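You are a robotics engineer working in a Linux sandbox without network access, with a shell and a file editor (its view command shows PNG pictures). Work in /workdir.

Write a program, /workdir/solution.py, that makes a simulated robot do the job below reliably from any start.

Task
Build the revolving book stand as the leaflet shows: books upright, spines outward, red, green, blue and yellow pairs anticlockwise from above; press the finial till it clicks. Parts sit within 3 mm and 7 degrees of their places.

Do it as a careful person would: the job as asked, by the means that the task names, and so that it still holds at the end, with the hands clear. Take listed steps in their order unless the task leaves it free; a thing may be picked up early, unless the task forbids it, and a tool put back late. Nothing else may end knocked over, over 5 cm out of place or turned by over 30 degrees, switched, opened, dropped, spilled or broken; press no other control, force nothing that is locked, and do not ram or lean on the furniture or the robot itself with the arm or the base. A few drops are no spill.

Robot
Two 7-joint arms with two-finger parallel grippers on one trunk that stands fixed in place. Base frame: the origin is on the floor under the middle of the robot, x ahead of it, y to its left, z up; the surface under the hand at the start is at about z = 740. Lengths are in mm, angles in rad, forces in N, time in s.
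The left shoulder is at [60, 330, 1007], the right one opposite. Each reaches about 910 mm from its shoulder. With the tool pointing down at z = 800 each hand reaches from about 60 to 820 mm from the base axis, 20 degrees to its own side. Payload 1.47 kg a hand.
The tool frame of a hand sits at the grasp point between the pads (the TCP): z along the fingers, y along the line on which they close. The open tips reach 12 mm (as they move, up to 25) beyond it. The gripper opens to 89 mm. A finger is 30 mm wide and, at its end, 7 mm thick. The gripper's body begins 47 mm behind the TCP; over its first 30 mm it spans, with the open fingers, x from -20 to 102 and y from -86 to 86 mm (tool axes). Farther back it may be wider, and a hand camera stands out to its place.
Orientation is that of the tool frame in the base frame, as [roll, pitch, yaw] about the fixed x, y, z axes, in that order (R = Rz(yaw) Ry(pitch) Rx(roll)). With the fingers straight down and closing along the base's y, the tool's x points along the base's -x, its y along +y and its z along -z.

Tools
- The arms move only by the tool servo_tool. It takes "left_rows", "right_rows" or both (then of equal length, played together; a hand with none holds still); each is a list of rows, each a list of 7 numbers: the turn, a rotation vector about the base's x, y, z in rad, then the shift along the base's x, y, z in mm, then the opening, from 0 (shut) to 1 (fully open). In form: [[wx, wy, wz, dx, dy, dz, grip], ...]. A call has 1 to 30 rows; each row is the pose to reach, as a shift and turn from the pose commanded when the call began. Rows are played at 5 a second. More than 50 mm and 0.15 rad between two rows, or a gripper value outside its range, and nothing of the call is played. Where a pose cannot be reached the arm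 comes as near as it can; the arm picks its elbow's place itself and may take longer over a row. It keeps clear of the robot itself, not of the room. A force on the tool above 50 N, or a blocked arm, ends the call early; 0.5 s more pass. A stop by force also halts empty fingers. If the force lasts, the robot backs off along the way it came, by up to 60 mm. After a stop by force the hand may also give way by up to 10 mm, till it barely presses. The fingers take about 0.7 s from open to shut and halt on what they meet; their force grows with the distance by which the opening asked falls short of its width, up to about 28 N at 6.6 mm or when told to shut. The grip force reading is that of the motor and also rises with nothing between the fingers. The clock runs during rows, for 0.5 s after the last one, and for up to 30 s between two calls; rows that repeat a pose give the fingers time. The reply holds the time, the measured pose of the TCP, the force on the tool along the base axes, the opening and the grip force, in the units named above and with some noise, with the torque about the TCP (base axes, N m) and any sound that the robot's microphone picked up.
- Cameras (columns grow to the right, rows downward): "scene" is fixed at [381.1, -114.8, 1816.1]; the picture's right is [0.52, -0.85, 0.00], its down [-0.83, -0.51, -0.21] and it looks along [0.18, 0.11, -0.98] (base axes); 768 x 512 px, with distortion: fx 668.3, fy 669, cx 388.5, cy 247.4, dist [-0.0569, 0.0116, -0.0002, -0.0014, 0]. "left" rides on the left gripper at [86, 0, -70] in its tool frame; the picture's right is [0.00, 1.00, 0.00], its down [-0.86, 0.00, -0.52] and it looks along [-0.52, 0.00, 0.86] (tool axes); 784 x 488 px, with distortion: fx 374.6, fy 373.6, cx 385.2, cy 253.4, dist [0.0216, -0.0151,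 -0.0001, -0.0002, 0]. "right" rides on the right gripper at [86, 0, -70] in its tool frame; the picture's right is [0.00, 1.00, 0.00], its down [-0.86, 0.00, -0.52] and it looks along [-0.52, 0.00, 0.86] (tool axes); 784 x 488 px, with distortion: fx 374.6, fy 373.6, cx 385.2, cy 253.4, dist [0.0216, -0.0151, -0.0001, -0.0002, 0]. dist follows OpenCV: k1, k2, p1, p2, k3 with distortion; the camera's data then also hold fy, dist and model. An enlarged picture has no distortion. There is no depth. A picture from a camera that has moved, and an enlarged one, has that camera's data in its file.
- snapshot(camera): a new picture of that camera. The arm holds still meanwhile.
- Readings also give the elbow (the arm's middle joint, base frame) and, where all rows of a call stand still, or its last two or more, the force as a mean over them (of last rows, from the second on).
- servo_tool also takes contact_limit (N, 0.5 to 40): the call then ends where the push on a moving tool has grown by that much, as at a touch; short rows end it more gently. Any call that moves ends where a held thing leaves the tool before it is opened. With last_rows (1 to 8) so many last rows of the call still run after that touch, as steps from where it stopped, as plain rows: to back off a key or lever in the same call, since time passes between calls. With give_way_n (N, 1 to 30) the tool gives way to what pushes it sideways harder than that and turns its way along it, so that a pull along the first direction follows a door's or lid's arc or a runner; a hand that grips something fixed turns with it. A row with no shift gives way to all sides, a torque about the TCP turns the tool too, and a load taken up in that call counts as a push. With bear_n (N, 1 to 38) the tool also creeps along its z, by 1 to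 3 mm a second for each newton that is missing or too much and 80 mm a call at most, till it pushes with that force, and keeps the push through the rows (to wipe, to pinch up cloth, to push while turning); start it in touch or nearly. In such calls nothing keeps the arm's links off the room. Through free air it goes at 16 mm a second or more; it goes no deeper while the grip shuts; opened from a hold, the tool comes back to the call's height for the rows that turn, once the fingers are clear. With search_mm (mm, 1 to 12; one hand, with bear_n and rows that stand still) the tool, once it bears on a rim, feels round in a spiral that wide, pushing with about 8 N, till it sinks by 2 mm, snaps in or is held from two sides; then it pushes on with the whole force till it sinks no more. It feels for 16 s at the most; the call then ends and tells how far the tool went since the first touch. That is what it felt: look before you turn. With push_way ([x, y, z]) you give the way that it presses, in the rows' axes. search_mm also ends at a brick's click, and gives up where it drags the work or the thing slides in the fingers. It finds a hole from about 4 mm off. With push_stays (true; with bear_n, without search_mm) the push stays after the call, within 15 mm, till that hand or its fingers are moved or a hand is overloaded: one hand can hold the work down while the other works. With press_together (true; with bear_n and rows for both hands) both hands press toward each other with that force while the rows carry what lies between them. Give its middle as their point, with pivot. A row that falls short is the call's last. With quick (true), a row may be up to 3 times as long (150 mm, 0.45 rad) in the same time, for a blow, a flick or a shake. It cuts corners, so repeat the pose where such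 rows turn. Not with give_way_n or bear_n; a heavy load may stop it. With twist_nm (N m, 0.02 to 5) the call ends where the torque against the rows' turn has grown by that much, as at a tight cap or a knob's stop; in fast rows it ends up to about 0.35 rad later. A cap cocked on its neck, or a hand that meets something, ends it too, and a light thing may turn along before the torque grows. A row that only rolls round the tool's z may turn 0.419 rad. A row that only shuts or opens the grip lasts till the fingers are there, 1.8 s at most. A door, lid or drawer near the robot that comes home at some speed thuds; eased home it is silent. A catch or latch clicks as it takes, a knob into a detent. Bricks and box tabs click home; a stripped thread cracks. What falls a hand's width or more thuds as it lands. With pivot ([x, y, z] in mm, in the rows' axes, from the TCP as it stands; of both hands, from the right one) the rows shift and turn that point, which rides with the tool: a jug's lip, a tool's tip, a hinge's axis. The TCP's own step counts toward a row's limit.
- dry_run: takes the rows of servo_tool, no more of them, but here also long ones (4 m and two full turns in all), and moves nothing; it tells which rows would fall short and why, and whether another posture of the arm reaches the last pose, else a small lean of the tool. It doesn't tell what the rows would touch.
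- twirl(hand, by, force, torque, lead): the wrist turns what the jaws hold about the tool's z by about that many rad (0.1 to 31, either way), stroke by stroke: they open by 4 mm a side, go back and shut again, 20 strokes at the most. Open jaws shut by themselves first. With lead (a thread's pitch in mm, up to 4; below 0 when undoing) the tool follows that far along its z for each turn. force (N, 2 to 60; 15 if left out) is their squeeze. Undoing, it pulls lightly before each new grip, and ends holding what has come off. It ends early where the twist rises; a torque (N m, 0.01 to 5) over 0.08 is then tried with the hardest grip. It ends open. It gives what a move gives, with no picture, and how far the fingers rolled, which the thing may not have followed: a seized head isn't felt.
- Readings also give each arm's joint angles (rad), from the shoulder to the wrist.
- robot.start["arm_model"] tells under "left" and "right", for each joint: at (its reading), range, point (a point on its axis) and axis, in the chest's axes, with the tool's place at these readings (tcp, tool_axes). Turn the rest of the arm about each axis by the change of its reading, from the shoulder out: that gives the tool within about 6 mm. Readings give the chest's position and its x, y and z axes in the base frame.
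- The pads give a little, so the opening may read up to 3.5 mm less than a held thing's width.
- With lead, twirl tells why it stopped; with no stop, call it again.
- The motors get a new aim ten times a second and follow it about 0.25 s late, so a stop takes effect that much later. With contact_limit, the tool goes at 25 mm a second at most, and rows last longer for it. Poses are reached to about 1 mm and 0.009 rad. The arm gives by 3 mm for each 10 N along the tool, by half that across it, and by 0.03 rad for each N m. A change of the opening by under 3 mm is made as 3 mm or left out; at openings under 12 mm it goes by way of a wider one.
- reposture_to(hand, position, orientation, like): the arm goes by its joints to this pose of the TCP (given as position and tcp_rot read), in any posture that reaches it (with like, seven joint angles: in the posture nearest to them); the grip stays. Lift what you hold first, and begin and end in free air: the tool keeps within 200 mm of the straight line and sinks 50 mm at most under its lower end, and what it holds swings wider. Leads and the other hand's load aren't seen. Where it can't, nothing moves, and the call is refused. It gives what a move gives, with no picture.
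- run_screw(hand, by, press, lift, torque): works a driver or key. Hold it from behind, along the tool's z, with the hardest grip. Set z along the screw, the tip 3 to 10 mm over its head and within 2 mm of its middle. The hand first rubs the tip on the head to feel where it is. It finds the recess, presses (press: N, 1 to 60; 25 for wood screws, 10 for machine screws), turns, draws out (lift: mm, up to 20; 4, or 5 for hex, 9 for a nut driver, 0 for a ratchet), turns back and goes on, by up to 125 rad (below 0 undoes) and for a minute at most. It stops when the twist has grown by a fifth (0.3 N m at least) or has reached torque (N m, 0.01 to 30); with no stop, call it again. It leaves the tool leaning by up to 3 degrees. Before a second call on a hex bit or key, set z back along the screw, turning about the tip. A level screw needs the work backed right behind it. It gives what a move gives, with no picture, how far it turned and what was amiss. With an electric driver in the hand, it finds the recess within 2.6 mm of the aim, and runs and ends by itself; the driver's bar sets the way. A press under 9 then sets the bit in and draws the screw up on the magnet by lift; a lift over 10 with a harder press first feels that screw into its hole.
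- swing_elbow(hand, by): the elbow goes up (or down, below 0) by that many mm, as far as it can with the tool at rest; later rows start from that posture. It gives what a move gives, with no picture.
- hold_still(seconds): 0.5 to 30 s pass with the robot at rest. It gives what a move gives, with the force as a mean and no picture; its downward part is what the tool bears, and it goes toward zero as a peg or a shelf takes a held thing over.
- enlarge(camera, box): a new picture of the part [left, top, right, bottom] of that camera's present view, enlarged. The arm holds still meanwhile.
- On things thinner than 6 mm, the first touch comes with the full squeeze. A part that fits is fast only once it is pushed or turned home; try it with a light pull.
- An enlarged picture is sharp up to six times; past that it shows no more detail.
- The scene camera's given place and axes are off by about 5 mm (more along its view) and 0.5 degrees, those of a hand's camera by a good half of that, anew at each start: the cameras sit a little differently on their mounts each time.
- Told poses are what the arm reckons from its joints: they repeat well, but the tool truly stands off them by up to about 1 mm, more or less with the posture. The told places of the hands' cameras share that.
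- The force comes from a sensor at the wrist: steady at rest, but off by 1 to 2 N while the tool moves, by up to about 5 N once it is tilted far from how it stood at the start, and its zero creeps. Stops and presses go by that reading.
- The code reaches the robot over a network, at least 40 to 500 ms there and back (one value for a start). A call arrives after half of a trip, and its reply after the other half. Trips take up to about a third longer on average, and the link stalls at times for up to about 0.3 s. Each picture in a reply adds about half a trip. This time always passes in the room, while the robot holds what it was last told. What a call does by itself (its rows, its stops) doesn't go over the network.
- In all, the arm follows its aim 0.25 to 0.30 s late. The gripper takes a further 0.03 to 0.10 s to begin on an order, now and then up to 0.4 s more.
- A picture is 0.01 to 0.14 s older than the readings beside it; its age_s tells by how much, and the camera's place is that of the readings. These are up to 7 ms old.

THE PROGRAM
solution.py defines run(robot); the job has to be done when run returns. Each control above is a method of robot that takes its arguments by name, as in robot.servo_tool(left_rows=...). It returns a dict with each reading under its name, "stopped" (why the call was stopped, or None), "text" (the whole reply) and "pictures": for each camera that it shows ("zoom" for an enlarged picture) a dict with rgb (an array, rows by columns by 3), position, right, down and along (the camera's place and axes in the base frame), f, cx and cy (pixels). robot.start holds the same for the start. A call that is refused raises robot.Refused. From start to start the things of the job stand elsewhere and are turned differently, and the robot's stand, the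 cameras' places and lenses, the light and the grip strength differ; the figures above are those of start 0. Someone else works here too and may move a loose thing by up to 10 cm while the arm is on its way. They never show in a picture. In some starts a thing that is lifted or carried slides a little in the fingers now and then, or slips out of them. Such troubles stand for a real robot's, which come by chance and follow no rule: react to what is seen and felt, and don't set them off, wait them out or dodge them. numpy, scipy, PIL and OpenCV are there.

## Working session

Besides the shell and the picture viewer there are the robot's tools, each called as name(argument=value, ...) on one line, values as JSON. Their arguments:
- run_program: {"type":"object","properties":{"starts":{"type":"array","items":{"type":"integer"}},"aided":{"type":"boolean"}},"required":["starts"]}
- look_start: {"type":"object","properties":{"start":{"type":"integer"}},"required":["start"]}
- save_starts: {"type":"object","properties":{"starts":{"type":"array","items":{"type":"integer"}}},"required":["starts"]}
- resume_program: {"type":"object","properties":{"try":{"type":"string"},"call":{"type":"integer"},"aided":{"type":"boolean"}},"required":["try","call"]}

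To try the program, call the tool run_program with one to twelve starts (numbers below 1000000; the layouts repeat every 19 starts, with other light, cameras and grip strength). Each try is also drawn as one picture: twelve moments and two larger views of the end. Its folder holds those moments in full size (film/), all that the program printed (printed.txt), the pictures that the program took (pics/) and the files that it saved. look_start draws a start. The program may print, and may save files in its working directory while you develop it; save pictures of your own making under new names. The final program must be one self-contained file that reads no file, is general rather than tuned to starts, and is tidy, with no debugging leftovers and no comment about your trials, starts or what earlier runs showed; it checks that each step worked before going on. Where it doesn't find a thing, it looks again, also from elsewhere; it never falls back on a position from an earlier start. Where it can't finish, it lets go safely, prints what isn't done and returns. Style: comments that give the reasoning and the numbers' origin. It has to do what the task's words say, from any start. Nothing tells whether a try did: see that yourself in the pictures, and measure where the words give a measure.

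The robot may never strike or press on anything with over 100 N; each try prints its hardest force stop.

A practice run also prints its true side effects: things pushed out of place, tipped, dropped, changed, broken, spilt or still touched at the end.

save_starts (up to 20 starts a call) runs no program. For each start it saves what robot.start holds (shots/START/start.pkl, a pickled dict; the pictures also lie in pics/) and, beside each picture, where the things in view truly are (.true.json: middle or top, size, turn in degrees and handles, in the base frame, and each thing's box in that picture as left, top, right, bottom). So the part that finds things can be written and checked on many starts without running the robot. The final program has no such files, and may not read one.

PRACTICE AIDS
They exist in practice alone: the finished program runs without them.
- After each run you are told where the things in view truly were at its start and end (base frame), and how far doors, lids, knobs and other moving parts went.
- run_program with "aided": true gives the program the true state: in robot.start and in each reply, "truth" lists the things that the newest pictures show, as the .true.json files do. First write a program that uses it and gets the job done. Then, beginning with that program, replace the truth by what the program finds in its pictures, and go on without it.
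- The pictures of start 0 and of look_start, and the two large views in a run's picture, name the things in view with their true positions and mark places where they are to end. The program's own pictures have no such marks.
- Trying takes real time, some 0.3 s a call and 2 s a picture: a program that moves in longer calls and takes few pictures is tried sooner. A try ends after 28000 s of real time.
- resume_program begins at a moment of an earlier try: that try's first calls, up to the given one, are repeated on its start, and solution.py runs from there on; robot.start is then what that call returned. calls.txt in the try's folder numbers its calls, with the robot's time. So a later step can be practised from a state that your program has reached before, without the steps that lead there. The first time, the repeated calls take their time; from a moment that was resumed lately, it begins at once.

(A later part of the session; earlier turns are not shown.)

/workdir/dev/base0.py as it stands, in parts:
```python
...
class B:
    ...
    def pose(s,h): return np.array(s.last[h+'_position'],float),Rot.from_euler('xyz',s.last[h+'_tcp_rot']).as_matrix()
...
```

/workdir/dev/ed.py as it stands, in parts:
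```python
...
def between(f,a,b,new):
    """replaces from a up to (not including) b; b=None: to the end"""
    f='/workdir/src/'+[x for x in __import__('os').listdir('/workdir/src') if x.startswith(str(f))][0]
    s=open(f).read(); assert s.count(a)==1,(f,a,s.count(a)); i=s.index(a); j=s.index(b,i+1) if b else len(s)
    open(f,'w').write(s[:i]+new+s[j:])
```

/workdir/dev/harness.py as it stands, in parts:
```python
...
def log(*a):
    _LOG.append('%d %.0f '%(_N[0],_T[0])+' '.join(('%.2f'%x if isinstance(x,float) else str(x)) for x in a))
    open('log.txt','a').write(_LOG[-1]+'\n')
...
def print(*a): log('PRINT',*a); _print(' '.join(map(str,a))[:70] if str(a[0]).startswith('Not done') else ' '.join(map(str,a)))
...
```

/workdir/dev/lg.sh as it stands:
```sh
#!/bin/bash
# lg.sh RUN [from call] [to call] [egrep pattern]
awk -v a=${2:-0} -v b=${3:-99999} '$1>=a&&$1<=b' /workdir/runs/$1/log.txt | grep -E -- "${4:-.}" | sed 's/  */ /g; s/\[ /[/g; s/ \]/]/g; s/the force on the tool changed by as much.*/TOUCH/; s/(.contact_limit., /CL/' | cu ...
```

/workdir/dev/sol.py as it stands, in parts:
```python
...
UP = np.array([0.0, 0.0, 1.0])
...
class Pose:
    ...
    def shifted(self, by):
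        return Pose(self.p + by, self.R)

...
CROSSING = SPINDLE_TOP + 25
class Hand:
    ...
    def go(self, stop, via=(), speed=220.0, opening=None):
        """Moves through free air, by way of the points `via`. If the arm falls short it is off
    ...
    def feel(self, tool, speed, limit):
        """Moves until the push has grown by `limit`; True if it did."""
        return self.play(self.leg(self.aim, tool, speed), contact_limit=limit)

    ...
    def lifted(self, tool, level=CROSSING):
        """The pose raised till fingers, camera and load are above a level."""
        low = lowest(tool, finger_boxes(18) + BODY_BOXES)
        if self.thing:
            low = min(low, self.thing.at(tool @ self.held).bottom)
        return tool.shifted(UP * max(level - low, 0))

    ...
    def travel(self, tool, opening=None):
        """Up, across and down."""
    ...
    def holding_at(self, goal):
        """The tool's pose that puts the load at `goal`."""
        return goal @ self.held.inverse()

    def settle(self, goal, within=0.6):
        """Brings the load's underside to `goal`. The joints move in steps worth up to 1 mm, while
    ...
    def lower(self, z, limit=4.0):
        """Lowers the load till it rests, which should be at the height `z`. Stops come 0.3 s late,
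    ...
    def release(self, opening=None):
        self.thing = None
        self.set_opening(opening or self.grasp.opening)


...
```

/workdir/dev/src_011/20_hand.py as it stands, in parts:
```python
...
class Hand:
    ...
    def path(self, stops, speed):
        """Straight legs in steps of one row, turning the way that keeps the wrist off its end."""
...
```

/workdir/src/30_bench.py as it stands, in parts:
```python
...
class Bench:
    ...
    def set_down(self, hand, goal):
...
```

```bash
cd /workdir && cat src/14_view.py src/16_find.py | cut -c1-170 | head -330
```

```text
# ---------------------------------------------------------------------------------------------
# Pictures, and fitting a shape's edges to them.
# ---------------------------------------------------------------------------------------------

# Ranges of hue (degrees) and saturation, and the least brightness, sampled from the kit. Wood loses its
# colour in glare; only its brightness then tells pale wood from the grey tray, and walnut from the brown.
COLOURS = {
    "wood": [(14, 33, 0.33, 1, 25)], "walnut": [(10, 36, 0.46, 1, 12), (14, 33, 0.33, 1, 105)],
    "pale": [(31, 64, 0.25, 0.6, 80), (31, 64, 0.1, 0.6, 200)],
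    "brass": [(33, 60, 0.55, 1, 30)], "white": [(-40, 320, 0, 0.24, 175)],
    "grey": [(-40, 320, 0, 0.12, 40), (0, 75, 0, 0.24, 40)], "felt": [(75, 195, 0.05, 0.42, 12)],
    "red": [(-30, 13, 0.36, 1, 35)], "green": [(85, 170, 0.38, 1, 25)], "blue": [(200, 255, 0.3, 1, 25)],
    "yellow": [(38, 66, 0.42, 1, 60)]}
PAIRS = ("red", "green", "blue", "yellow")
FELT_TINT = np.array([0.833, 1.0, 0.85])


def camera_pose(picture):
    u, _, v = np.linalg.svd(np.array([picture[axis] for axis in ("right", "down", "along")], float).T)
    return Pose(picture["position"], u @ v)


class View:
    """One picture of a hand camera, freed of lens distortion."""

    def __init__(self, picture, hand):
        self.hand, self.tool = hand, hand.pose
        self.fingers = finger_boxes(hand.opening)
        self.load = [hand.thing.at(hand.thing.pose)] if hand.thing else []
        # The camera's data count from a pixel's corner, OpenCV from its middle.
        self.K = np.array([[picture["f"], 0, picture["cx"] - 0.5],
                           [0, picture.get("fy", picture["f"]), picture["cy"] - 0.5], [0, 0, 1]])
        self.rgb = np.ascontiguousarray(picture["rgb"], np.uint8)
        self.size = self.rgb.shape[1::-1]
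        if picture.get("dist") is not None:
            maps = cv2.initUndistortRectifyMap(self.K, np.array(picture["dist"], float), None, self.K,
                                               self.size, cv2.CV_32FC1)
            self.rgb = cv2.remap(self.rgb, *maps, cv2.INTER_CUBIC, borderMode=cv2.BORDER_REPLICATE)
        self.smooth = cv2.GaussianBlur(self.rgb.astype(np.float32), (0, 0), 0.9)
        self.told = camera_pose(picture)
        self.masks = {}

    @property
    def camera(self):
        return self.told @ self.hand.mount

    def project(self, points):
        q = self.camera.inverse()(np.atleast_2d(points)) @ self.K.T
        return q[:, :2] / np.maximum(q[:, 2:], 1.0)

    def sees(self, points, screens=()):
        """Which points lie in the picture, hidden neither by the fingers nor by other things."""
        pixels = self.project(points)
        seen = (pixels > 3).all(1) & (pixels < np.subtract(self.size, 4)).all(1)
        for pose, boxes in [(self.tool, self.fingers)] + [(t.pose, t.shape.boxes) for t in screens]:
            back = pose.inverse()
            seen &= ~behind_boxes(back(points), back(self.camera.p), boxes)
        return seen

    def clear_of(self, screens):
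        """Where the picture shows neither the fingers nor these things."""
        mask, camera = np.ones(self.size[::-1], np.uint8), self.camera
        for pose, boxes in [(self.tool, self.fingers)] + [(t.pose, t.shape.boxes) for t in screens]:
            for low, high in boxes:
                points = pose(box_points((np.add(low, -3), np.add(high, 3)), 60))
                points = points[camera.inverse()(points)[:, 2] > 20]
                if len(points):
                    cv2.fillConvexPoly(mask, cv2.convexHull(self.project(points).astype(np.int32)), 0)
        return mask.astype(np.float32)

    def felt_balance(self):
        """Channel gains that give the table's felt its usual tint, undoing the colour cast."""
        r, g, b = self.smooth.transpose(2, 0, 1)
        felt = np.median(self.smooth[(g > 1.06 * r) & (g > b) & (g < 1.7 * r)], axis=0)
        return np.clip(np.nan_to_num(FELT_TINT * felt[1] / felt, nan=1.0), 0.8, 1.25)

    def mask(self, name):
        if name not in self.masks:
            self.masks[name] = self.segment(name)
        return self.masks[name]

    def segment(self, name):
        """Where the picture shows a colour; "dark" is a hole or slot in wood. "paper" is no mask
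        but the log of the weakest channel, in which paper outshines any cover in the same light."""
        if name == "paper":
            return np.log(self.smooth.min(2) + 10)
        if name == "dark":
            red = self.smooth[..., 0]
            around = cv2.morphologyEx(red, cv2.MORPH_CLOSE, np.ones((25, 25), np.uint8))
            return (red < 0.5 * around).astype(np.float32)
        balanced = (self.smooth * self.hand.balance).astype(np.float32)
        hue, saturation, value = cv2.split(cv2.cvtColor(balanced, cv2.COLOR_RGB2HSV))
        hue = (hue + 40) % 360 - 40
        if name == "felt":
            # Paper can take on the felt's tint, but is far lighter.
            value[self.smooth.min(2) > 160] = 0
        return np.float32(np.any([(hue >= h0) & (hue <= h1) & (saturation >= s0) & (saturation <= s1)
                                  & (value >= darkest) for h0, h1, s0, s1, darkest in COLOURS[name]], axis=0))

    def shows(self, name, points, screens=()):
        """The colour mask at those points that are in sight."""
        u, v = np.round(self.project(points)[self.sees(points, screens)]).astype(int).T
        return self.mask(name)[v, u]

    def edges_across(self, pixels, normals, reach):
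        """Offsets and strengths (0 to 1) of the six clearest edges along each normal."""
        steps = np.arange(-reach - 1, reach + 1.01, 0.5)
        along = np.c_[normals[:, 1], -normals[:, 0]]
        lanes = []
        for aside in (-1.5, 0, 1.5):
            at = ((pixels + aside * along)[:, None] + steps[:, None] * normals[:, None]).astype(np.float32)
            lanes.append(cv2.remap(self.smooth, at[..., 0], at[..., 1], cv2.INTER_CUBIC,
                                   borderMode=cv2.BORDER_REPLICATE))
        mean = sum(lanes) / 3
        slope = np.linalg.norm(mean[:, 2:] - mean[:, :-2], axis=2)
        askew = np.linalg.norm(lanes[2] - lanes[0], axis=2)[:, 2:-2] / 3
        before, here, after = slope[:, :-2], slope[:, 1:-1], slope[:, 2:]
        # Grain alone gives slopes of about 2 grey levels a pixel; edges that run askew count less.
        clear = np.maximum(here - 1.5 * askew - 1.5, 0) * (here >= before) * (here > after)
        offsets = steps[2:-2] + 0.25 * (before - after) / np.minimum(before - 2 * here + after, -1e-3)
        best = np.argsort(-clear, axis=1)[:, :6]
        clear = np.take_along_axis(clear, best, 1)
        return np.take_along_axis(offsets, best, 1) * (clear > 0), clear / (clear + 4)


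class Edges:
    """A shape's outline laid over one picture, with the picture's edges near each sample."""

    def __init__(self, shape, pose, view, spread=0, about=(0, 0, 0), screens=()):
        samples = shape.outline(pose.inverse()(view.camera.p))
        screens = [*screens, *(load for load in view.load if load.shape.name != shape.name)]
        samples = samples[view.sees(pose(samples[:, :3]), screens)]
        self.view, self.points, self.directions = view, samples[:, :3], samples[:, 3:]
        self.pixels = view.project(pose(self.points))
        along = view.project(pose(self.points + 0.05 * self.directions)) - self.pixels
        self.normals = np.c_[-along[:, 1], along[:, 0]] / (np.hypot(*along.T)[:, None] + 1e-12)
        self.jacobian = np.stack([self.shift(nudged(pose, 1e-3 * axis, about)) * 1e3
                                  for axis in np.eye(6)], axis=1)
        # An edge is good to about 0.7 pixels, and the models to about 0.2 mm.
        self.blur = np.full(len(samples), np.hypot(0.7, 0.2 * view.K[0, 0] / norm(pose.p - view.camera.p)))
        self.offsets = self.strengths = np.zeros((0, 6))
        if len(samples):
            reach = np.linalg.norm(self.jacobian * spread, axis=1).max() * 2.5 + 7 * self.blur[0]
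            self.offsets, self.strengths = view.edges_across(self.pixels, self.normals, min(int(reach), 120))

    def evidence(self):
        """How many samples lie on a strong edge. Faint edges are everywhere, and count little."""
        return (self.strengths ** 2 / (1 + (self.offsets / (2.5 * self.blur[:, None])) ** 2)).max(1).sum()

    def traced(self):
        """The samples that have a clear edge within about a millimetre, each moved exactly onto it."""
        worth = self.strengths / (1 + (self.offsets / (5 * self.blur[:, None])) ** 2)
        across, by = self.jacobian[:, :3], self.offsets[np.arange(len(worth)), worth.argmax(1)]
        moved = self.points + across * (by / ((across ** 2).sum(1) + 1e-9))[:, None]
        return np.c_[moved, self.directions][worth.max(1) > 0.4]

    def shift(self, pose):
        return ((self.view.project(pose(self.points)) - self.pixels) * self.normals).sum(1)


class Fit:
    """The pose near `guess` at which a shape's outline lies best on the pictures' edges.

    `spread` tells how far off the guess may be (three shifts, three turns, in the shape's axes).
    A cloud of trial poses that shrinks round the best one gets past stray edges; least squares
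    then finish. `met` tells which samples of the visible outline lie on an edge, and `support`
    their share: under 0.35 where the thing is not, 0.45 to 0.98 where it is."""

    DICE = np.random.default_rng(0)

    def __init__(self, shape, guess, views, spread, about=(0, 0, 0), screens=(), start=np.zeros(6)):
        spread, about = np.maximum(spread, 1e-6), np.array(about, float)
        self.step, self.support, self.stretch = start.copy(), 0.0, 0.0
        self.pose = nudged(guess, self.step, about)
        for share, slack in [(1, 1), (0.6, 1), (0.35, 1), (0.2, 1), (0.1, 1), (0, 3), (0, 2), (0, 1), (0, 1)]:
            self.edges = [Edges(shape, self.pose, view, share * spread, about, screens) for view in views]
            J, blur, offsets, strengths = (np.concatenate([getattr(e, name) for e in self.edges])
                                           for name in ("jacobian", "blur", "offsets", "strengths"))
            if len(J) < 4:
                return
            if share:
                trials = np.vstack([np.zeros(6), self.DICE.normal(size=(500, 6))]) * share * spread
                width = np.hypot(blur, 0.3 * share * np.linalg.norm(J * spread, axis=1))
                moved = (trials @ J.T / width).astype(np.float32)
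                near = np.zeros_like(moved)
                for offset, strength in zip(np.float32(offsets.T / width), np.float32(strengths.T)):
                    near = np.maximum(near, strength / (1 + (moved - offset) ** 2))
                self.step += trials[np.argmax(near.mean(1) - 0.002 * (((self.step + trials) / spread) ** 2).sum(1))]
            else:
                weights = strengths / (1 + (offsets / (slack * blur[:, None])) ** 2) ** 2
                self.matched = offsets[np.arange(len(J)), weights.argmax(1)]
                self.weight = weights.max(1) / blur ** 2
                normal = J.T @ (J * self.weight[:, None]) + np.diag(spread ** -2.0)
                self.step += np.linalg.solve(normal, J.T @ (self.weight * self.matched) - self.step / spread ** 2)
            self.pose = nudged(guess, self.step, about)
        self.met = ((abs(offsets) < 1.5 * blur[:, None]) & (strengths > 0.25)).any(1)
        self.support, self.stretch = float(self.met.sum() / max(len(J), 25)), ((self.step / spread) ** 2).sum()


def best_fit(shape, guess, views, spread, about=(0, 0, 0), screens=()):
    """A fit can settle on a parallel edge, so a doubtful one is tried again from where it ended."""
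    best = Fit(shape, guess, views, spread, about, screens)
    for _ in range(3):
        if best.support > 0.9:
            break
        best = max(best, Fit(shape, guess, views, spread, about, screens, best.step), key=lambda f: f.support)
    return best


def calibrate(hand, fits, level):
    """Finds how the camera sits on its mount: only with the right mount do views of the deck
    from several headings and places agree. Returns the deck's pose and the misfit in pixels."""
    deck = upright(at_height(np.mean([fit.pose.p for fit in fits], axis=0), level), fits[0].pose.yaw)

    def misses(x):
        hand.mount = nudged(Pose(), x[:6])
        return np.concatenate([(fit.edges[0].shift(nudged(deck, x[6:])) - fit.matched) * np.sqrt(fit.weight)
                               for fit in fits])

    # The mount is told to 3 mm and 0.3 degrees; the deck lies level at a known height.
    spread = np.array([3, 3, 3, 0.005, 0.005, 0.005, 9, 9, 0.05, 0.001, 0.001, 0.1])
    x = np.zeros(12)
    for _ in range(4):
        miss = misses(x)
        J = np.stack([(misses(x + 1e-4 * axis) - miss) * 1e4 for axis in np.eye(12)], axis=1)
        x -= np.linalg.solve(J.T @ J + np.diag(spread ** -2.0), J.T @ miss + x / spread ** 2)
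    return nudged(deck, x[6:]), float(np.sqrt(np.mean(misses(x) ** 2)))
# ---------------------------------------------------------------------------------------------
# Finding things anywhere on the table. Colour masks are laid out as plans at the height of a
# part's top; only what truly lies at that height coincides in pictures from several places.
# ---------------------------------------------------------------------------------------------

# Points, from a book's middle, on the three sides that show its pages.
PAGES = np.vstack([grid((-18, 0, 17), (-6, 6), (-35, 35)), grid((-25,), (-6, 6), (-28, 0, 28))])


class Plan:
    """A grid over all of the table that the arms reach; rows run along x."""

    CELL, LOW, SHAPE = 1.5, np.array([190.0, -760.0]), (506, 880)

    def __init__(self, views, screens=(), area=1):
        self.views, self.area = views, area
        self.clear = [view.clear_of(screens) for view in views]

    @classmethod
    def place(cls, cells):
        return cls.LOW + cls.CELL * np.asarray(cells)

    @classmethod
    def warp(cls, view, z):
        """The map from cells at a height to a view's pixels."""
        return view.K @ view.camera.R.T @ np.c_[[0, cls.CELL, 0], [cls.CELL, 0, 0], at_height(cls.LOW, z) - view.camera.p]

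    def stack(self, colour, heights):
        """For each view: where the colour shows at all these heights, and where that is in sight."""
        least = np.array([np.min([cv2.warpPerspective(np.dstack([view.mask(colour), clear]), self.warp(view, z),
                                                      self.SHAPE[::-1], flags=cv2.INTER_LINEAR | cv2.WARP_INVERSE_MAP)
                                  for z in heights], axis=0) for view, clear in zip(self.views, self.clear)])
        return least[..., 0] * least[..., 1], least[..., 1]

    def layer(self, colour, *heights):
        """The share of the views that show the colour; what only one view covers counts less."""
        shown, seen = self.stack(colour, heights)
        return shown.sum(0) / np.maximum(seen.sum(0), 1.7)

    def match(self, terms, radius, yaws=(0.0,)):
        """The best score and yaw in each cell. A term is a layer and a function of x and y in the
        part's frame that tells where the layer should be set and where it should not."""
        half = int(radius / self.CELL)
        x, y = np.mgrid[-half:half + 1, -half:half + 1] * self.CELL
        best, best_yaw = np.full(self.SHAPE, -9.0, np.float32), np.zeros(self.SHAPE)
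        for yaw in yaws:
            score, (c, s) = 0, (np.cos(yaw), np.sin(yaw))
            for layer, pattern in terms:
                inside, outside = pattern(c * x + s * y, c * y - s * x)
                kernel = (inside / inside.sum() - outside / outside.sum()) / len(terms)
                score = score + cv2.filter2D(layer, -1, kernel.astype(np.float32), borderType=cv2.BORDER_CONSTANT)
            best_yaw[score > best] = yaw
            best = np.maximum(best, score)
        return best, best_yaw

    def peaks(self, matches, least, apart, most):
        """The best scores with their poses; `matches` holds a match for each height of rest."""
        levels = list(matches)
        scores = np.array([matches[z][0] for z in levels]) * self.area
        rows, columns = np.indices(self.SHAPE)
        found = []
        while len(found) < most and scores.max() > least:
            level, i, j = np.unravel_index(scores.argmax(), scores.shape)
            place, yaw = at_height(self.place((i, j)), levels[level]), matches[levels[level]][1][i, j]
            found.append((float(scores.max()), upright(place, yaw)))
            scores[:, np.hypot(rows - i, columns - j) < apart / self.CELL] = -9
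        return found


def disc(radius, gap, rim):
    return lambda x, y: (np.hypot(x, y) < radius, abs(np.hypot(x, y) - radius - gap - rim / 2) < rim / 2)


def oblong(half_x, half_y, gap, rim):
    def pattern(x, y):
        out = np.maximum(abs(x) - half_x, abs(y) - half_y)
        return out < 0, (out > gap) & (out < gap + rim)
    return pattern


def corner_holes(x, y):
    return disc(4, 2, 3)(abs(x) - HOLE_AT, abs(y) - HOLE_AT)


def slots(x, y):
    four = [oblong(25, 2.5, 2, 4)(a - SLOT_AT[0], b - SLOT_AT[1]) for a, b in ((x, y), (y, -x), (-x, -y), (-y, x))]
    return np.any(four, axis=0)


def find_foot(plan):
    return plan.peaks({TABLE: plan.match([(plan.layer("wood", TABLE + 10), disc(68, 4, 9))], 84)}, 0.45, 80, 2)


def find_deck(plan, thickness, levels, marks):
    matches = {}
    for z in levels:
        dark = plan.layer("dark", z + thickness)
        terms = [(plan.layer("wood", z + thickness), oblong(74, 74, 3, 6))] + [(dark, mark) for mark in marks]
        matches[z] = plan.match(terms, 118, np.radians(np.arange(-45, 45, 2.5)))
    return plan.peaks(matches, 0.22, 100, 3)


def find_lower_deck(plan):
```

```bash
cd /workdir && sed -n 104,330p src/16_find.py; for r in 173 175 177 180 182; do grep -h -o "^[0-9]* [0-9]* .*heard[^}]*" runs/052_start$r/log.txt | sed -E 's/^([0-9]+ [0-9]+).*heard/\1/' | cut -c1-80 | tr '\n' ';'; echo; done
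```

```text
    return find_deck(plan, PLATE, [TRAY - 3, DECK_SEAT], [corner_holes, slots])


def find_top_deck(plan):
    return find_deck(plan, TOP_PLATE, [TRAY - 3, POST_TIPS], [corner_holes])


def find_ring(plan):
    return plan.peaks({z: plan.match([(plan.layer("brass", z + RING_HEIGHT), disc(17, 3, 4))], 26)
                       for z in (TABLE, TRAY, TABLE + FOOT_HEIGHT)}, 0.35, 25, 4)


def find_finial(plan):
    return plan.peaks({z: plan.match([(plan.layer("brass", z + 11), disc(11, 9, 5))], 27)
                       for z in (TABLE, TRAY)}, 0.25, 25, 8)


def find_partitions(plan):
    layer = plan.layer("pale", *(TRAY + np.array([15, 40, 65, 87])))
    return plan.peaks({TRAY: plan.match([(layer, oblong(25, 2.3, 3, 6))], 38, np.radians(np.arange(0, 180, 4)))},
                      0.35, 30, 6)


def find_posts(plan):
    layer = plan.layer("wood", *(TRAY + np.array([16, 35, 55, 75, 90])))
    return plan.peaks({TRAY + 2: plan.match([(layer, disc(5, 5, 6))], 18)}, 0.4, 25, 6)


def find_lying_posts(plan):
    """One that has rolled between the books shows only piecemeal, which a plan puts together.
    A tray's rim looks much the same there, so the score is kept low and the outline has to decide."""
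    matches = {z: plan.match([(plan.layer("walnut", z + 7), oblong(46, 5, 4, 6))], 58, np.radians(np.arange(0, 180, 5)))
               for z in (TABLE, TRAY)}
    return [(0.22 + 0.5 * score, pose @ LYING_POST) for score, pose in plan.peaks(matches, 0.2, 30, 12)]


def find_books(plan):
    return plan.peaks({z: plan.match([(plan.layer("white", z + 69), oblong(22, 9.5, 1.5, 4))], 34,
                                     np.radians(np.arange(0, 180, 5))) for z in (TABLE, TRAY)}, 0.4, 24, 12)


def votes_map(view, colour, known, rivals, area):
    """1 where a picture shows a colour that no known thing accounts for, -1 where it does not, and
    0 where that tells nothing, as a known thing or one of the `rivals` colours may be in front."""
    on_table = cv2.warpPerspective(area, Plan.warp(view, TABLE), view.size)
    alike = {colour, "any", {"walnut": "pale"}.get(colour)}    # pale wood in shade passes for walnut
    unclaimed = view.clear_of([thing for thing in known if alike & set(thing.colours)])
    absent = 1 - np.max([view.mask(name) for name in {colour, *rivals}], axis=0)
    votes = view.mask(colour) * unclaimed * on_table - absent * view.clear_of(known)
    return np.pad(cv2.GaussianBlur(votes, (0, 0), 2)[1:-1, 1:-1], 1)


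def votes(view, layer, points):
    u, v = np.clip(view.project(points.reshape(-1, 3)) + 0.5, 0, np.subtract(view.size, 1)).astype(int).T
    return layer[v, u].reshape(points.shape[:-1])


def find_covered_posts(views, known, area, spindle):
    """One that has rolled against the foot may show no more than its ends from under the deck."""
    poses = [upright(spindle, yaw) @ Pose([along, out, 0]) @ LYING_POST
             for yaw, along, out in grid(np.arange(120) * PI / 60, np.arange(-42, 43, 6), (77, 82, 88))]
    points = np.array([pose(POST.cloud[::4] * (0.6, 0.6, 1)) for pose in poses])
    cast = np.hstack([votes(view, votes_map(view, "walnut", known, (), area), points) for view in views])
    scores = cast.sum(1) / (abs(cast).sum(1) + 20)
    return [(0.42 + 0.5 * scores[k], poses[k]) for k in scores.argsort()[-6:] if scores[k] > 0.15]


def patches(thing):
    """A thing's colours, each with points about its middle that show it, the ways these face, and
    how much it says to see that colour. Pages in shade are as grey as the tray."""
    shape = thing.shape
    if shape is not BOOK:
        points = 0.9 * (shape.cloud[Fit.DICE.permutation(len(shape.cloud))[:50]] - shape.middle)
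        return [(shape.colour, points, 0 * points, 1)]
    bound = np.vstack([grid((-21, -7, 7, 21), (-12, 12), (-31, -10, 10, 31)), grid((25,), (-8, 8), (-31, 0, 31))])
    return [(colour, points, np.trunc(points / (25, 12, 35)), worth)
            for colour, points, worth in ((thing.cover, bound, 1), ("grey", PAGES, 0.4))]


def halo_of(shape):
    """Points about a shape's middle that lie 12 mm outside it."""
    return grid(*[(-1, 0, 1)] * 3)[::2] * (shape.size / 2 + 12)


def find_fallen(thing, views, known, rivals, area):
    """Poses of a thing that may lie anyhow: it has to fill, and stay inside, its colour's patch in
    every view. Random poses are tried where the patches meet, and the best are bred on."""
    parts, dice = patches(thing), Fit.DICE
    maps = [[worth * votes_map(view, colour, known, rivals, area) for colour, _, _, worth in parts]
            for view in views]
    halo = halo_of(thing.shape)

    def rate(middles, turns):
        total = count = spill = 0
        for view, layers in zip(views, maps):
            eyes = np.einsum("ni,nij->nj", view.camera.p - middles, turns)
            for layer, (_, points, normals, _) in zip(layers, parts):
                facing = eyes @ normals.T >= 40 * abs(normals).sum(1)
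                total += (votes(view, layer, middles[:, None] + points @ turns.transpose(0, 2, 1)) * facing).sum(1)
                count += facing.sum(1)
            spill += np.maximum(votes(view, layers[0], middles[:, None] + halo @ turns.transpose(0, 2, 1)), 0).mean(1)
        sunk = np.maximum(TABLE - middles[:, 2] - (turns[:, 2] @ parts[0][1].T).min(1), 0)
        return total / count - 0.5 * spill / len(views) - 0.02 * sunk

    cells = Plan.place(4 * np.argwhere(area[::4, ::4]))
    space = np.vstack([np.c_[cells, np.full(len(cells), TABLE + z)] for z in (4, 12, 22, 34, 47, 65, 90, 125)])
    cast = np.array([[votes(view, layer, space) for layer in layers] for view, layers in zip(views, maps)], float)
    promise = np.maximum(cast.max(1).sum(0) - 0.7, 0) ** 3 * (cast[:, 0].max(0) > 0.5)
    if not promise.any():
        return []
    count = 6000
    squarely = Rotation.create_group("O").as_matrix()[dice.integers(24, size=count)]
    turns = turn(dice.normal(size=(count, 3)) * dice.random((count, 1)) ** 2) @ turn(
        UP * dice.uniform(0, 2 * PI, (count, 1))) @ squarely
    middles = dice.choice(space, count, p=promise / promise.sum())
    scores, found = rate(middles, turns), []
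    for _ in range(30):
        middle, R = middles[scores.argmax()], turns[scores.argmax()]
        # Later picks are steered toward other places.
        scores[scores.argmax()] = -9
        scores -= 0.02 * (np.linalg.norm(middles - middle, axis=1) < 40)
        for size in (1, 1, 0.7, 0.5, 0.35, 0.25, 0.15, 0.1):
            steps = np.vstack([np.zeros(6), dice.normal(size=(100, 6))]) * size
            brood = middle + 7 * steps[:, :3], turn(0.25 * steps[:, 3:]) @ R
            rated = rate(*brood)
            middle, R = (trials[rated.argmax()] for trials in brood)
        found.append((rated.max(), Pose(middle - R @ thing.shape.middle, R)))
    kept = []
    for score, pose in sorted(found, key=lambda pair: -pair[0]):
        middle = pose(thing.shape.middle)
        if score > 0.1 and sum(norm(other(thing.shape.middle) - middle) < 100 for _, other in kept) < 10:
            # Colour leaves the lean open by some 20 degrees, and most things end flat on a face.
            flat = nudged(pose, np.r_[0, 0, 0, thing.at(pose).slant], thing.shape.middle)
            kept += [(0.4 + 0.5 * score, pose), (0.4 + 0.5 * score, flat)]
    return kept[:24]


def shown_on(thing, name, points, views, screens):
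    """The mean of a mask over those of a thing's own points that are in sight; NaN if few are."""
    shown = np.concatenate([view.shows(name, thing.pose(points), [thing, *screens]) for view in views])
    return shown.mean() if len(shown) > 5 else np.nan


def cover_of(book, views, screens):
    """A cover's face takes on the tint of its neighbours, so its edges count as much."""
    faces = grid(np.linspace(-20, 20, 9), (-11.7, 11.7), (20, 35, 45, 55, 62))
    edges = np.vstack([grid(np.linspace(-20, 20, 9), (-11.2, 11.2), (0, 70)),
                       grid((-25.1,), (-11.2, 11.2), np.linspace(5, 65, 9))])
    share, cover = max((np.nansum([shown_on(book, name, points, views, screens) for points in (faces, edges)])
                        + 0.35 * (name == book.cover), name) for name in PAIRS)
    return cover if share > 0.3 else None


def cloth_evidence(book, views, screens):
    """The blue cloth has a book's colour and edges enough, but that colour also shows all round it
    and where the pages would be. On a book it shows at under a fifth and a half of those points."""
    return sum(np.fmax(shown_on(book, book.cover, points + BOOK.middle, views, screens) - usual, 0)
               for points, usual in ((halo_of(BOOK), 0.2), (PAGES * (1, 0.2, 1), 0.5)))


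def spine_evidence(book, views, screens):
    """Above zero if the +x end is the spine: that end is bound in the covers' colour, while the
    other shows the pages. Both are sampled equally far from the pages' middle at x = -1.1.
    A book that lies flat shows its ends too slantwise to tell."""
    end = np.vstack([grid((23.6, 24.4, 25.2), np.linspace(-6, 6, 7), (69.7 if book.pose.R[2, 2] > 0 else 0.3,)),
                     grid((26.3,), np.linspace(-6, 6, 5), (5, 31, 39, 65))])
    spine, fore = (shown_on(book, book.cover, end * (side, 1, 1) - (1.1, 0, 0), views, screens) for side in (1, -1))
    return (np.nan_to_num(spine, nan=0.4) - np.nan_to_num(fore, nan=0.4)) * (1 - abs(book.pose.R[2, 1]))


def label_is_low(book, views, screens):
    """The label is 0.8 to 1.3 lighter than the spine, on the scale of the "paper" map."""
    low, middle, high = (shown_on(book, "paper", grid((25.2,), np.linspace(-6, 6, 5), z + np.linspace(-4, 4, 4)),
                                  views, screens) for z in (18, 35, 52))
    return low > middle + 0.35 and low > high + 0.35


def lying_finial(middle, yaw):
    """The finial on its side; `middle` is on the surface."""
    return upright(middle, yaw) @ Pose([-14, 0, 12.4], turn([0, PI / 2 + FINIAL_DROOP, 0]))


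def leaflet_foot(x, y):
    out = np.maximum(-x, abs(y) - 211)
    return (out < 0) & (x < 50), (out > 3) & (out < 20) & (x < 50)


class Table:
    """What stays put: the top's extent, and the leaflet's board and the two trays, each of which
    leaves an oblong gap of its own size in the felt."""

    def __init__(self, views):
        plan = Plan(views)
        felt = plan.stack("felt", [TABLE])[0].max(0)
        self.felt = np.uint8(cv2.medianBlur(felt, 5) > 0.5)
        wide = cv2.erode(np.uint8(plan.layer("felt", TABLE) > 0.5), np.ones((15, 15), np.uint8))
        hull = cv2.convexHull(cv2.findNonZero(cv2.dilate(wide, np.ones((21, 21), np.uint8))))
        self.area = cv2.fillConvexPoly(np.zeros(Plan.SHAPE, np.float32), hull, 1)
        self.fixtures, gaps, rated = [], self.area * (1 - felt), []
        for shape in (LEAFLET, *TRAYS):
            pattern, lean = (leaflet_foot, LEAFLET_LEAN) if shape is LEAFLET else (oblong(*shape.size[:2] / 2, 3, 16), 0)
            match = plan.match([(gaps, pattern)], 242, np.radians(np.arange(-21, 22, 1.5)))
            rated += [(score, Thing(shape, pose @ Pose(R=turn([0, lean, 0]))))
                      for score, pose in plan.peaks({TABLE: match}, 0.65, 200, 3)]
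        # Each also fits the others' gaps fairly well, so the best fit has the first claim.
        for _, thing in sorted(rated, key=lambda pair: -pair[0]):
            if all(other.shape is not thing.shape and norm((other.middle - thing.middle)[:2]) > 200
                   for other in self.fixtures):
                self.fixtures.append(thing)
        self.boards = [fixture for fixture in self.fixtures if fixture.shape is LEAFLET]
        self.racked = [Thing(shape, fixture.pose @ seat) for fixture in self.fixtures
                       for shape, seat in RACKED.get(fixture.shape, [])]

    def in_tray(self, place):
        return any((abs(fixture.pose.inverse()(place)) < fixture.shape.size / 2 - 10)[:2].all()
                   for fixture in self.fixtures if fixture.shape in TRAYS)

    def spots(self, spindle, hidden):
        """Places 6 mm apart, and how far each is from anything but bare felt. Round the spindle the
        stand hides felt, up to the radius `hidden`."""
        places = Plan.place(np.dstack(np.indices(Plan.SHAPE)))
        self.felt |= np.linalg.norm(places - spindle[:2], axis=2) < hidden
        bare = cv2.distanceTransform(np.pad(self.felt[1:-1, 1:-1], 1), cv2.DIST_L2, 5)[::4, ::4].ravel() * Plan.CELL
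        return np.c_[places[::4, ::4].reshape(-1, 2), np.full(len(bare), TABLE)], bare
828 1140': 'snap';
62 134': 'thud';952 1321': 'snap';
897 1449': 'snap';
895 1444': 'thud', 'stopped in row 5 (left hand)': 'the held thing left the tool;947 1545': 'snap';
831 1543': 'snap';
```

```bash
cd /workdir && W=200 dev/lg.sh 052_start175 52 66 ' \. |STEP|LOWER' | cut -c1-200; echo; python3 - <<'E'
import glob,re,collections
c=collections.Counter()
for d in sorted(glob.glob('/workdir/runs/04[017]_*')+glob.glob('/workdir/runs/052_*')):
    step=''
    for l in open(d+'/log.txt'):
        if ' STEP ' in l: step=re.sub(r'\d','',l.split('STEP')[1].strip())
        if 'thud' in l: c[step,'left the tool' in l]+=1
print(c)
E
```

```text
52 118 . l ser 2 [-0. -0.4 -12.] -> [489.6, -142.4, 929.9] F [0.1, 0.1, 0.4] o 29.60 j357 [0.01 -0.01 2.15] 
53 122 . l ser 12 [-0. -0. -59.9] CL5) -> [489.6, -142.6, 869.8] F [-0.1, -0.1, 0.3] o 29.60 j357 [0.01 -0.01 2.15] 
54 123 . l ser 1 [0. 0. 0.] -> [489.5, -142.5, 869.9] F [-0.2, 0.1, 0.4] o 8.10 j357 [0.01 -0.01 2.15] 
56 124 . l ser 2 [-0. 0. 4.] -> [489.3, -142.4, 869.9] F [1.8, -2.2, -5.3] o 8.10 j357 [0.01 -0.01 2.15] 
57 126 . l ser 2 [-0. 0. 7.4] -> [488.6, -142.9, 879.5] F [-0.1, 0.1, -10.4] o 8.10 j357 [0.01 -0.01 2.15] 
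58 128 . l ser 3 [-0. 0. 14.7] -> [489.6, -143.0, 895.6] F [0.1, -0.1, -10.9] o 8.10 j357 [0.01 -0.01 2.15] 
59 129 . l ser 5 [0. 0. 155.5] -> [489.4, -143.2, 1052.2] F [0.2, -0.1, -9.8] o 8.10 j357 [0. -0. 2.15] 
60 130 . l ser 2 [-23.3 18.8 -0.4] -> [466.6, -124.1, 1051.4] F [0.2, -0.2, -10.4] o 8.10 j357 [0. -0. 2.15] 
61 133 . l ser 20 [-0.1 0. -98.2] CL6) -> [466.4, -123.9, 1006.9] F [-0.2, 0.1, -10.9] o 8.10 j357 [0. -0. 2.15] {'stopped': "stopped in row 10 (left hand): TOUCH
62 134 . l ser 1 [0. 0. 0.] -> [466.0, -124.0, 1011.7] F [0.2, -0.1, 0.3] o 29.60 j357 [0. -0. 2.15] {'heard': 'thud'}
63 136 . l ser 4 [0. 0. 30.] -> [465.9, -123.8, 1040.9] F [0.2, 0.0, 0.0] o 29.60 j357 [0. -0. 2.15] 
63 136 STEP the bearing ring
64 139 . l ser 11 [1.7 241.9 -91.5] -> [467.3, 117.9, 950.2] F [0.3, -0.3, 0.5] o 45.50 j357 [-0.03 0. 0.48] 
66 140 . l ser 3 [-0.2 -45.9 -0.6] -> [467.6, 72.1, 949.3] F [0.2, -0.1, 0.3] o 45.50 j357 [0.01 -0. 0.56] 

Counter({('post ', True): 7, ('partition ', True): 3, ('the finial', True): 3, ('the foot', False): 3, ('blue book ', True): 2, ('yellow book ', True): 1, ('the foot', True): 1})
```

```bash
cd /workdir && python3 - <<'E'
import glob,re,collections
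c=collections.Counter(); ex=collections.defaultdict(list)
for d in sorted(glob.glob('/workdir/runs/04[017]_*')+glob.glob('/workdir/runs/052_*')):
    step='';L=[l.rstrip() for l in open(d+'/log.txt') if ' STEP ' in l or ' . ' in l[:16]]
    for i,l in enumerate(L):
        if ' STEP ' in l: step=re.sub(r'\d|red |green |blue |yellow ','',l.split('STEP')[1].strip())
        if 'thud' in l and step=='the foot':
            print(d[-12:]); [print('   ',x[:150]) for x in L[i-2:i+1]]
        if 'TOUCH' in l:
            cl=re.search(r'CL(\d+)',l).group(1)
            z=float(re.search(r'-> \[[^,]*,[^,]*, ([^\]]*)\]',l).group(1))
            c[step,cl]+=1; ex[step,cl].append(round(z))
for k in c: 
    v=sorted(ex[k]); print(k,c[k],v[:4],v[len(v)//2],v[-8:])
E
```

```text
047_start167
    56 130   . l ser 5 [  0.    0.  157.1] -> [531.9, -86.5, 1052.4] F [0.0, 0.1, -10.5] o 8.00 j357 [-0.28  0.16  2.22]
    57 131   . l ser 2 [-12.   16.2  -0.4] -> [519.7, -70.5, 1052.7] F [0.1, 0.3, -10.6] o 8.00 j357 [-0.29  0.14  2.22]
    58 132   . l ser 20 [  0.    0.  -98.2] ('contact_limit', 6) -> [519.9, -70.8, 1054.5] F [-0.3, 0.7, -0.3] o 7.50 j357 [-0.29  0.14  2.22] {'stopped':
047_start168
    63 137   . l ser 2 [ 0.  -0.   7.4] -> [476.7, -52.4, 877.4] F [-0.5, 0.2, -10.8] o 8.00 j357 [-0.33  0.16  1.95]
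    64 138   . l ser 3 [ 0.  -0.  14.3] -> [476.6, -52.7, 894.8] F [-0.5, 0.1, -10.9] o 8.00 j357 [-0.33  0.15  1.95]
    65 140   . l ser 5 [  0.    0.  156.4] -> [477.1, -52.7, 1052.9] F [-0.6, 0.2, -0.1] o 0.00 j357 [-0.34  0.11  1.99] {'stopped': 'stopped in row 5 (le
047_start169
    66 139   . l ser 5 [  0.    0.  155.7] -> [490.4, -96.5, 1051.9] F [-0.2, 0.4, -10.3] o 7.90 j357 [-0.37  0.18  2.  ]
    67 140   . l ser 2 [-0.3  7.8 -0.3] -> [490.4, -88.9, 1051.8] F [-0.2, 0.1, -10.8] o 7.90 j357 [-0.37  0.17  1.99]
    68 143   . l ser 20 [ -0.    0.1 -98.2] ('contact_limit', 6) -> [490.2, -88.8, 1017.0] F [-0.2, 0.2, 0.3] o 7.70 j357 [-0.37  0.17  1.99] {'stopped': 
052_start175
    60 130   . l ser 2 [-23.3  18.8  -0.4] -> [466.6, -124.1, 1051.4] F [0.2, -0.2, -10.4] o 8.10 j357 [ 0.   -0.    2.15]
    61 133   . l ser 20 [ -0.1   0.  -98.2] ('contact_limit', 6) -> [466.4, -123.9, 1006.9] F [-0.2, 0.1, -10.9] o 8.10 j357 [ 0.   -0.    2.15] {'stopped
    62 134   . l ser 1 [0. 0. 0.] -> [466.0, -124.0, 1011.7] F [0.2, -0.1, 0.3] o 29.60 j357 [ 0.   -0.    2.15] {'heard': 'thud'}
```

```bash
cd /workdir && grep -h "^58 132" runs/047_start167/log.txt | cut -c100-500; grep -h "^61 133" runs/052_start175/log.txt | cut -c100-500; W=150 dev/lg.sh 047_start167 58 75 'PRINT|STEP|foot' | cut -c1-150; python3 - <<'E'
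import glob,re,collections
c=collections.Counter(); ex=collections.defaultdict(list); other=collections.Counter()
for d in sorted(glob.glob('/workdir/runs/04[017]_*')+glob.glob('/workdir/runs/052_*')):
    step='';L=[l.rstrip() for l in open(d+'/log.txt') if ' STEP ' in l or ' . ' in l[:16]]
    for i,l in enumerate(L):
        if ' STEP ' in l: step=re.sub(r'\d|red |green |blue |yellow ','',l.split('STEP')[1].strip())
        if "'stopped" in l:
            m=re.search(r"contact_limit', (\d+)",l); cl=m.group(1) if m else None
            z=float(re.search(r'-> \[[^,]*,[^,]*, ([^\]]*)\]',l).group(1))
            if 'left the tool' in l: other[step]+=1; continue
            c[step,cl]+=1; ex[step,cl].append((round(z),d[-3:]+':'+l.split()[0]))
for k in c: 
    v=sorted(ex[k]); print(k,c[k],[a for a,_ in v[:3]],v[len(v)//2][0],v[-4:])
print(other)
E
```

```text
, -0.3] o 7.50 j357 [-0.29  0.14  2.22] {'stopped': "stopped in row 2 (left hand): the force on the tool changed by as much as was asked; the commanded pose now lies on the row's line, as far along as the tool got", 'heard': 'thud', 'stopped in row 2 (left hand)': "the force on the tool changed by as much as was asked; the commanded pose now lies on the row's line, as far along as the tool got"}
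1, -10.9] o 8.10 j357 [ 0.   -0.    2.15] {'stopped': "stopped in row 10 (left hand): the force on the tool changed by as much as was asked; the commanded pose now lies on the row's line, as far along as the tool got", 'stopped in row 10 (left hand)': "the force on the tool changed by as much as was asked; the commanded pose now lies on the row's line, as far along as the tool got"}
60 135 STEP the bearing ring
75 153 fit#126 foot [21] s=0.82 [518.74 -68. 740.] yaw -0.00 lean [0. -0.] step [-1.44 3.55 0.] [0. 0. -0.]
('the foot', '3') 33 [870, 870, 870] 871 [(871, '174:66'), (871, '178:63'), (872, '146:67'), (876, '139:69')]
('the lower deck', '3') 18 [769, 769, 770] 770 [(771, '178:113'), (772, '140:120'), (772, '160:119'), (772, '179:136')]
('the lower deck', '5') 48 [860, 860, 860] 861 [(862, '164:139'), (865, '156:139'), (866, '141:151'), (874, '140:146')]
('partition ', '4') 164 [858, 858, 858] 859 [(870, '170:289'), (871, '159:271'), (871, '171:267'), (884, '163:182')]
('post ', '4') 187 [826, 827, 827] 866 [(868, '176:473'), (868, '180:298'), (869, '169:434'), (869, '170:422')]
('post ', '3') 4 [770, 772, 817] 817 [(770, '171:400'), (772, '137:593'), (817, '167:408'), (822, '167:438')]
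('book ', '3') 413 [763, 768, 770] 857 [(868, '154:670'), (868, '154:683'), (868, '154:690'), (869, '154:676')]
('book ', '5') 1 [805] 805 [(805, '137:1057')]
('the top deck', '5') 83 [895, 895, 895] 896 [(930, '170:1077'), (930, '170:1081'), (930, '170:856'), (931, '170:852')]
('the finial', '5') 103 [901, 901, 902] 906 [(910, '170:1259'), (910, '170:1263'), (910, '170:1482'), (910, '170:1578')]
('the finial', '4') 52 [940, 940, 940] 941 [(944, '170:1799'), (944, '170:1862'), (944, '170:1894'), (944, '170:1927')]
('book ', '6') 4 [830, 830, 832] 832 [(830, '139:801'), (830, '154:698'), (832, '156:531'), (837, '167:551')]
('the finial', '3') 19 [769, 770, 770] 771 [(774, '161:766'), (774, '180:873'), (775, '142:758'), (776, '181:794')]
('partition ', '3') 4 [774, 782, 791] 791 [(774, '163:365'), (782, '140:322'), (791, '163:303'), (796, '163:417')]
('the bearing ring', '3') 3 [773, 778, 872] 778 [(773, '141:88'), (778, '147:89'), (872, '147:121')]
('partition ', '7') 23 [866, 867, 868] 868 [(869, '179:260'), (869, '179:264'), (883, '163:192'), (883, '163:202')]
('the foot', '6') 4 [922, 1007, 1017] 1017 [(922, '150:70'), (1007, '175:61'), (1017, '169:68'), (1054, '167:58')]
('post ', '6') 1 [818] 818 [(818, '157:385')]
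('the top deck', '3') 3 [782, 783, 783] 783 [(782, '170:1092'), (783, '170:866'), (783, '170:981')]
('the top deck', '10') 1 [918] 918 [(918, '178:822')]
Counter({'book ': 17, 'post ': 8, 'the finial': 6, 'partition ': 5, 'the top deck': 1, 'the bearing ring': 1, 'the foot': 1, 'the lower deck': 1})
```

```bash
cd /workdir && cat dev/ed.py && python3 - <<'E'
import sys; sys.path.insert(0,'dev')
from ed import *
between('30','    def set_down(self, hand, goal):','        hand.release()\n        hand.go(hand.aim.shifted(UP * 30), speed=60)','''    def set_down(self, hand, goal, level=CROSSING):
        """Carries the load over a level, and lets go once it rests. A heavy load that slides in the
        fingers feels like a touch, so an early touch counts only if it comes again at the same height."""
        thing, height = hand.thing, np.inf
        hand.travel(hand.lifted(hand.holding_at(goal), level), level=level)
        if not hand.feel(hand.holding_at(goal.shifted(UP * 24)), 25, 6):
            hand.settle(goal.shifted(UP * 22))
        while goal.p[2] + 3 < thing.pose.p[2] < height - 2:
            height = thing.pose.p[2]
            hand.lower(goal.p[2], 3)
''')
E
grep -n "def set_down" -A 18 src/30_bench.py
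```

```text
def sub(f,a,b):
    f='/workdir/src/'+[x for x in __import__('os').listdir('/workdir/src') if x.startswith(str(f))][0]
    s=open(f).read(); assert s.count(a)==1,(f,a,s.count(a)); open(f,'w').write(s.replace(a,b))
def between(f,a,b,new):
    """replaces from a up to (not including) b; b=None: to the end"""
    f='/workdir/src/'+[x for x in __import__('os').listdir('/workdir/src') if x.startswith(str(f))][0]
    s=open(f).read(); assert s.count(a)==1,(f,a,s.count(a)); i=s.index(a); j=s.index(b,i+1) if b else len(s)
    open(f,'w').write(s[:i]+new+s[j:])
533:    def set_down(self, hand, goal, level=CROSSING):
534-        """Carries the load over a level, and lets go once it rests. A heavy load that slides in the
535-        fingers feels like a touch, so an early touch counts only if it comes again at the same height."""
536-        thing, height = hand.thing, np.inf
537-        hand.travel(hand.lifted(hand.holding_at(goal), level), level=level)
538-        if not hand.feel(hand.holding_at(goal.shifted(UP * 24)), 25, 6):
539-            hand.settle(goal.shifted(UP * 22))
540-        while goal.p[2] + 3 < thing.pose.p[2] < height - 2:
541-            height = thing.pose.p[2]
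542-            hand.lower(goal.p[2], 3)
543-        hand.release()
544-        hand.go(hand.aim.shifted(UP * 30), speed=60)
545-        hand.rise()
546-
547-    def spots(self, foot=None):
548-        """Places on the table, and how much bare felt there is round each, or would be without the foot."""
549-        places, bare = self.table.spots(self.spindle, 0 if not foot else 110 if self.deck else 75)
550-        stand = [foot, *self.built] if foot else []
551-        return places, np.minimum(bare, distances(places, self.obstacles(self.working.thing, *stand)))
```

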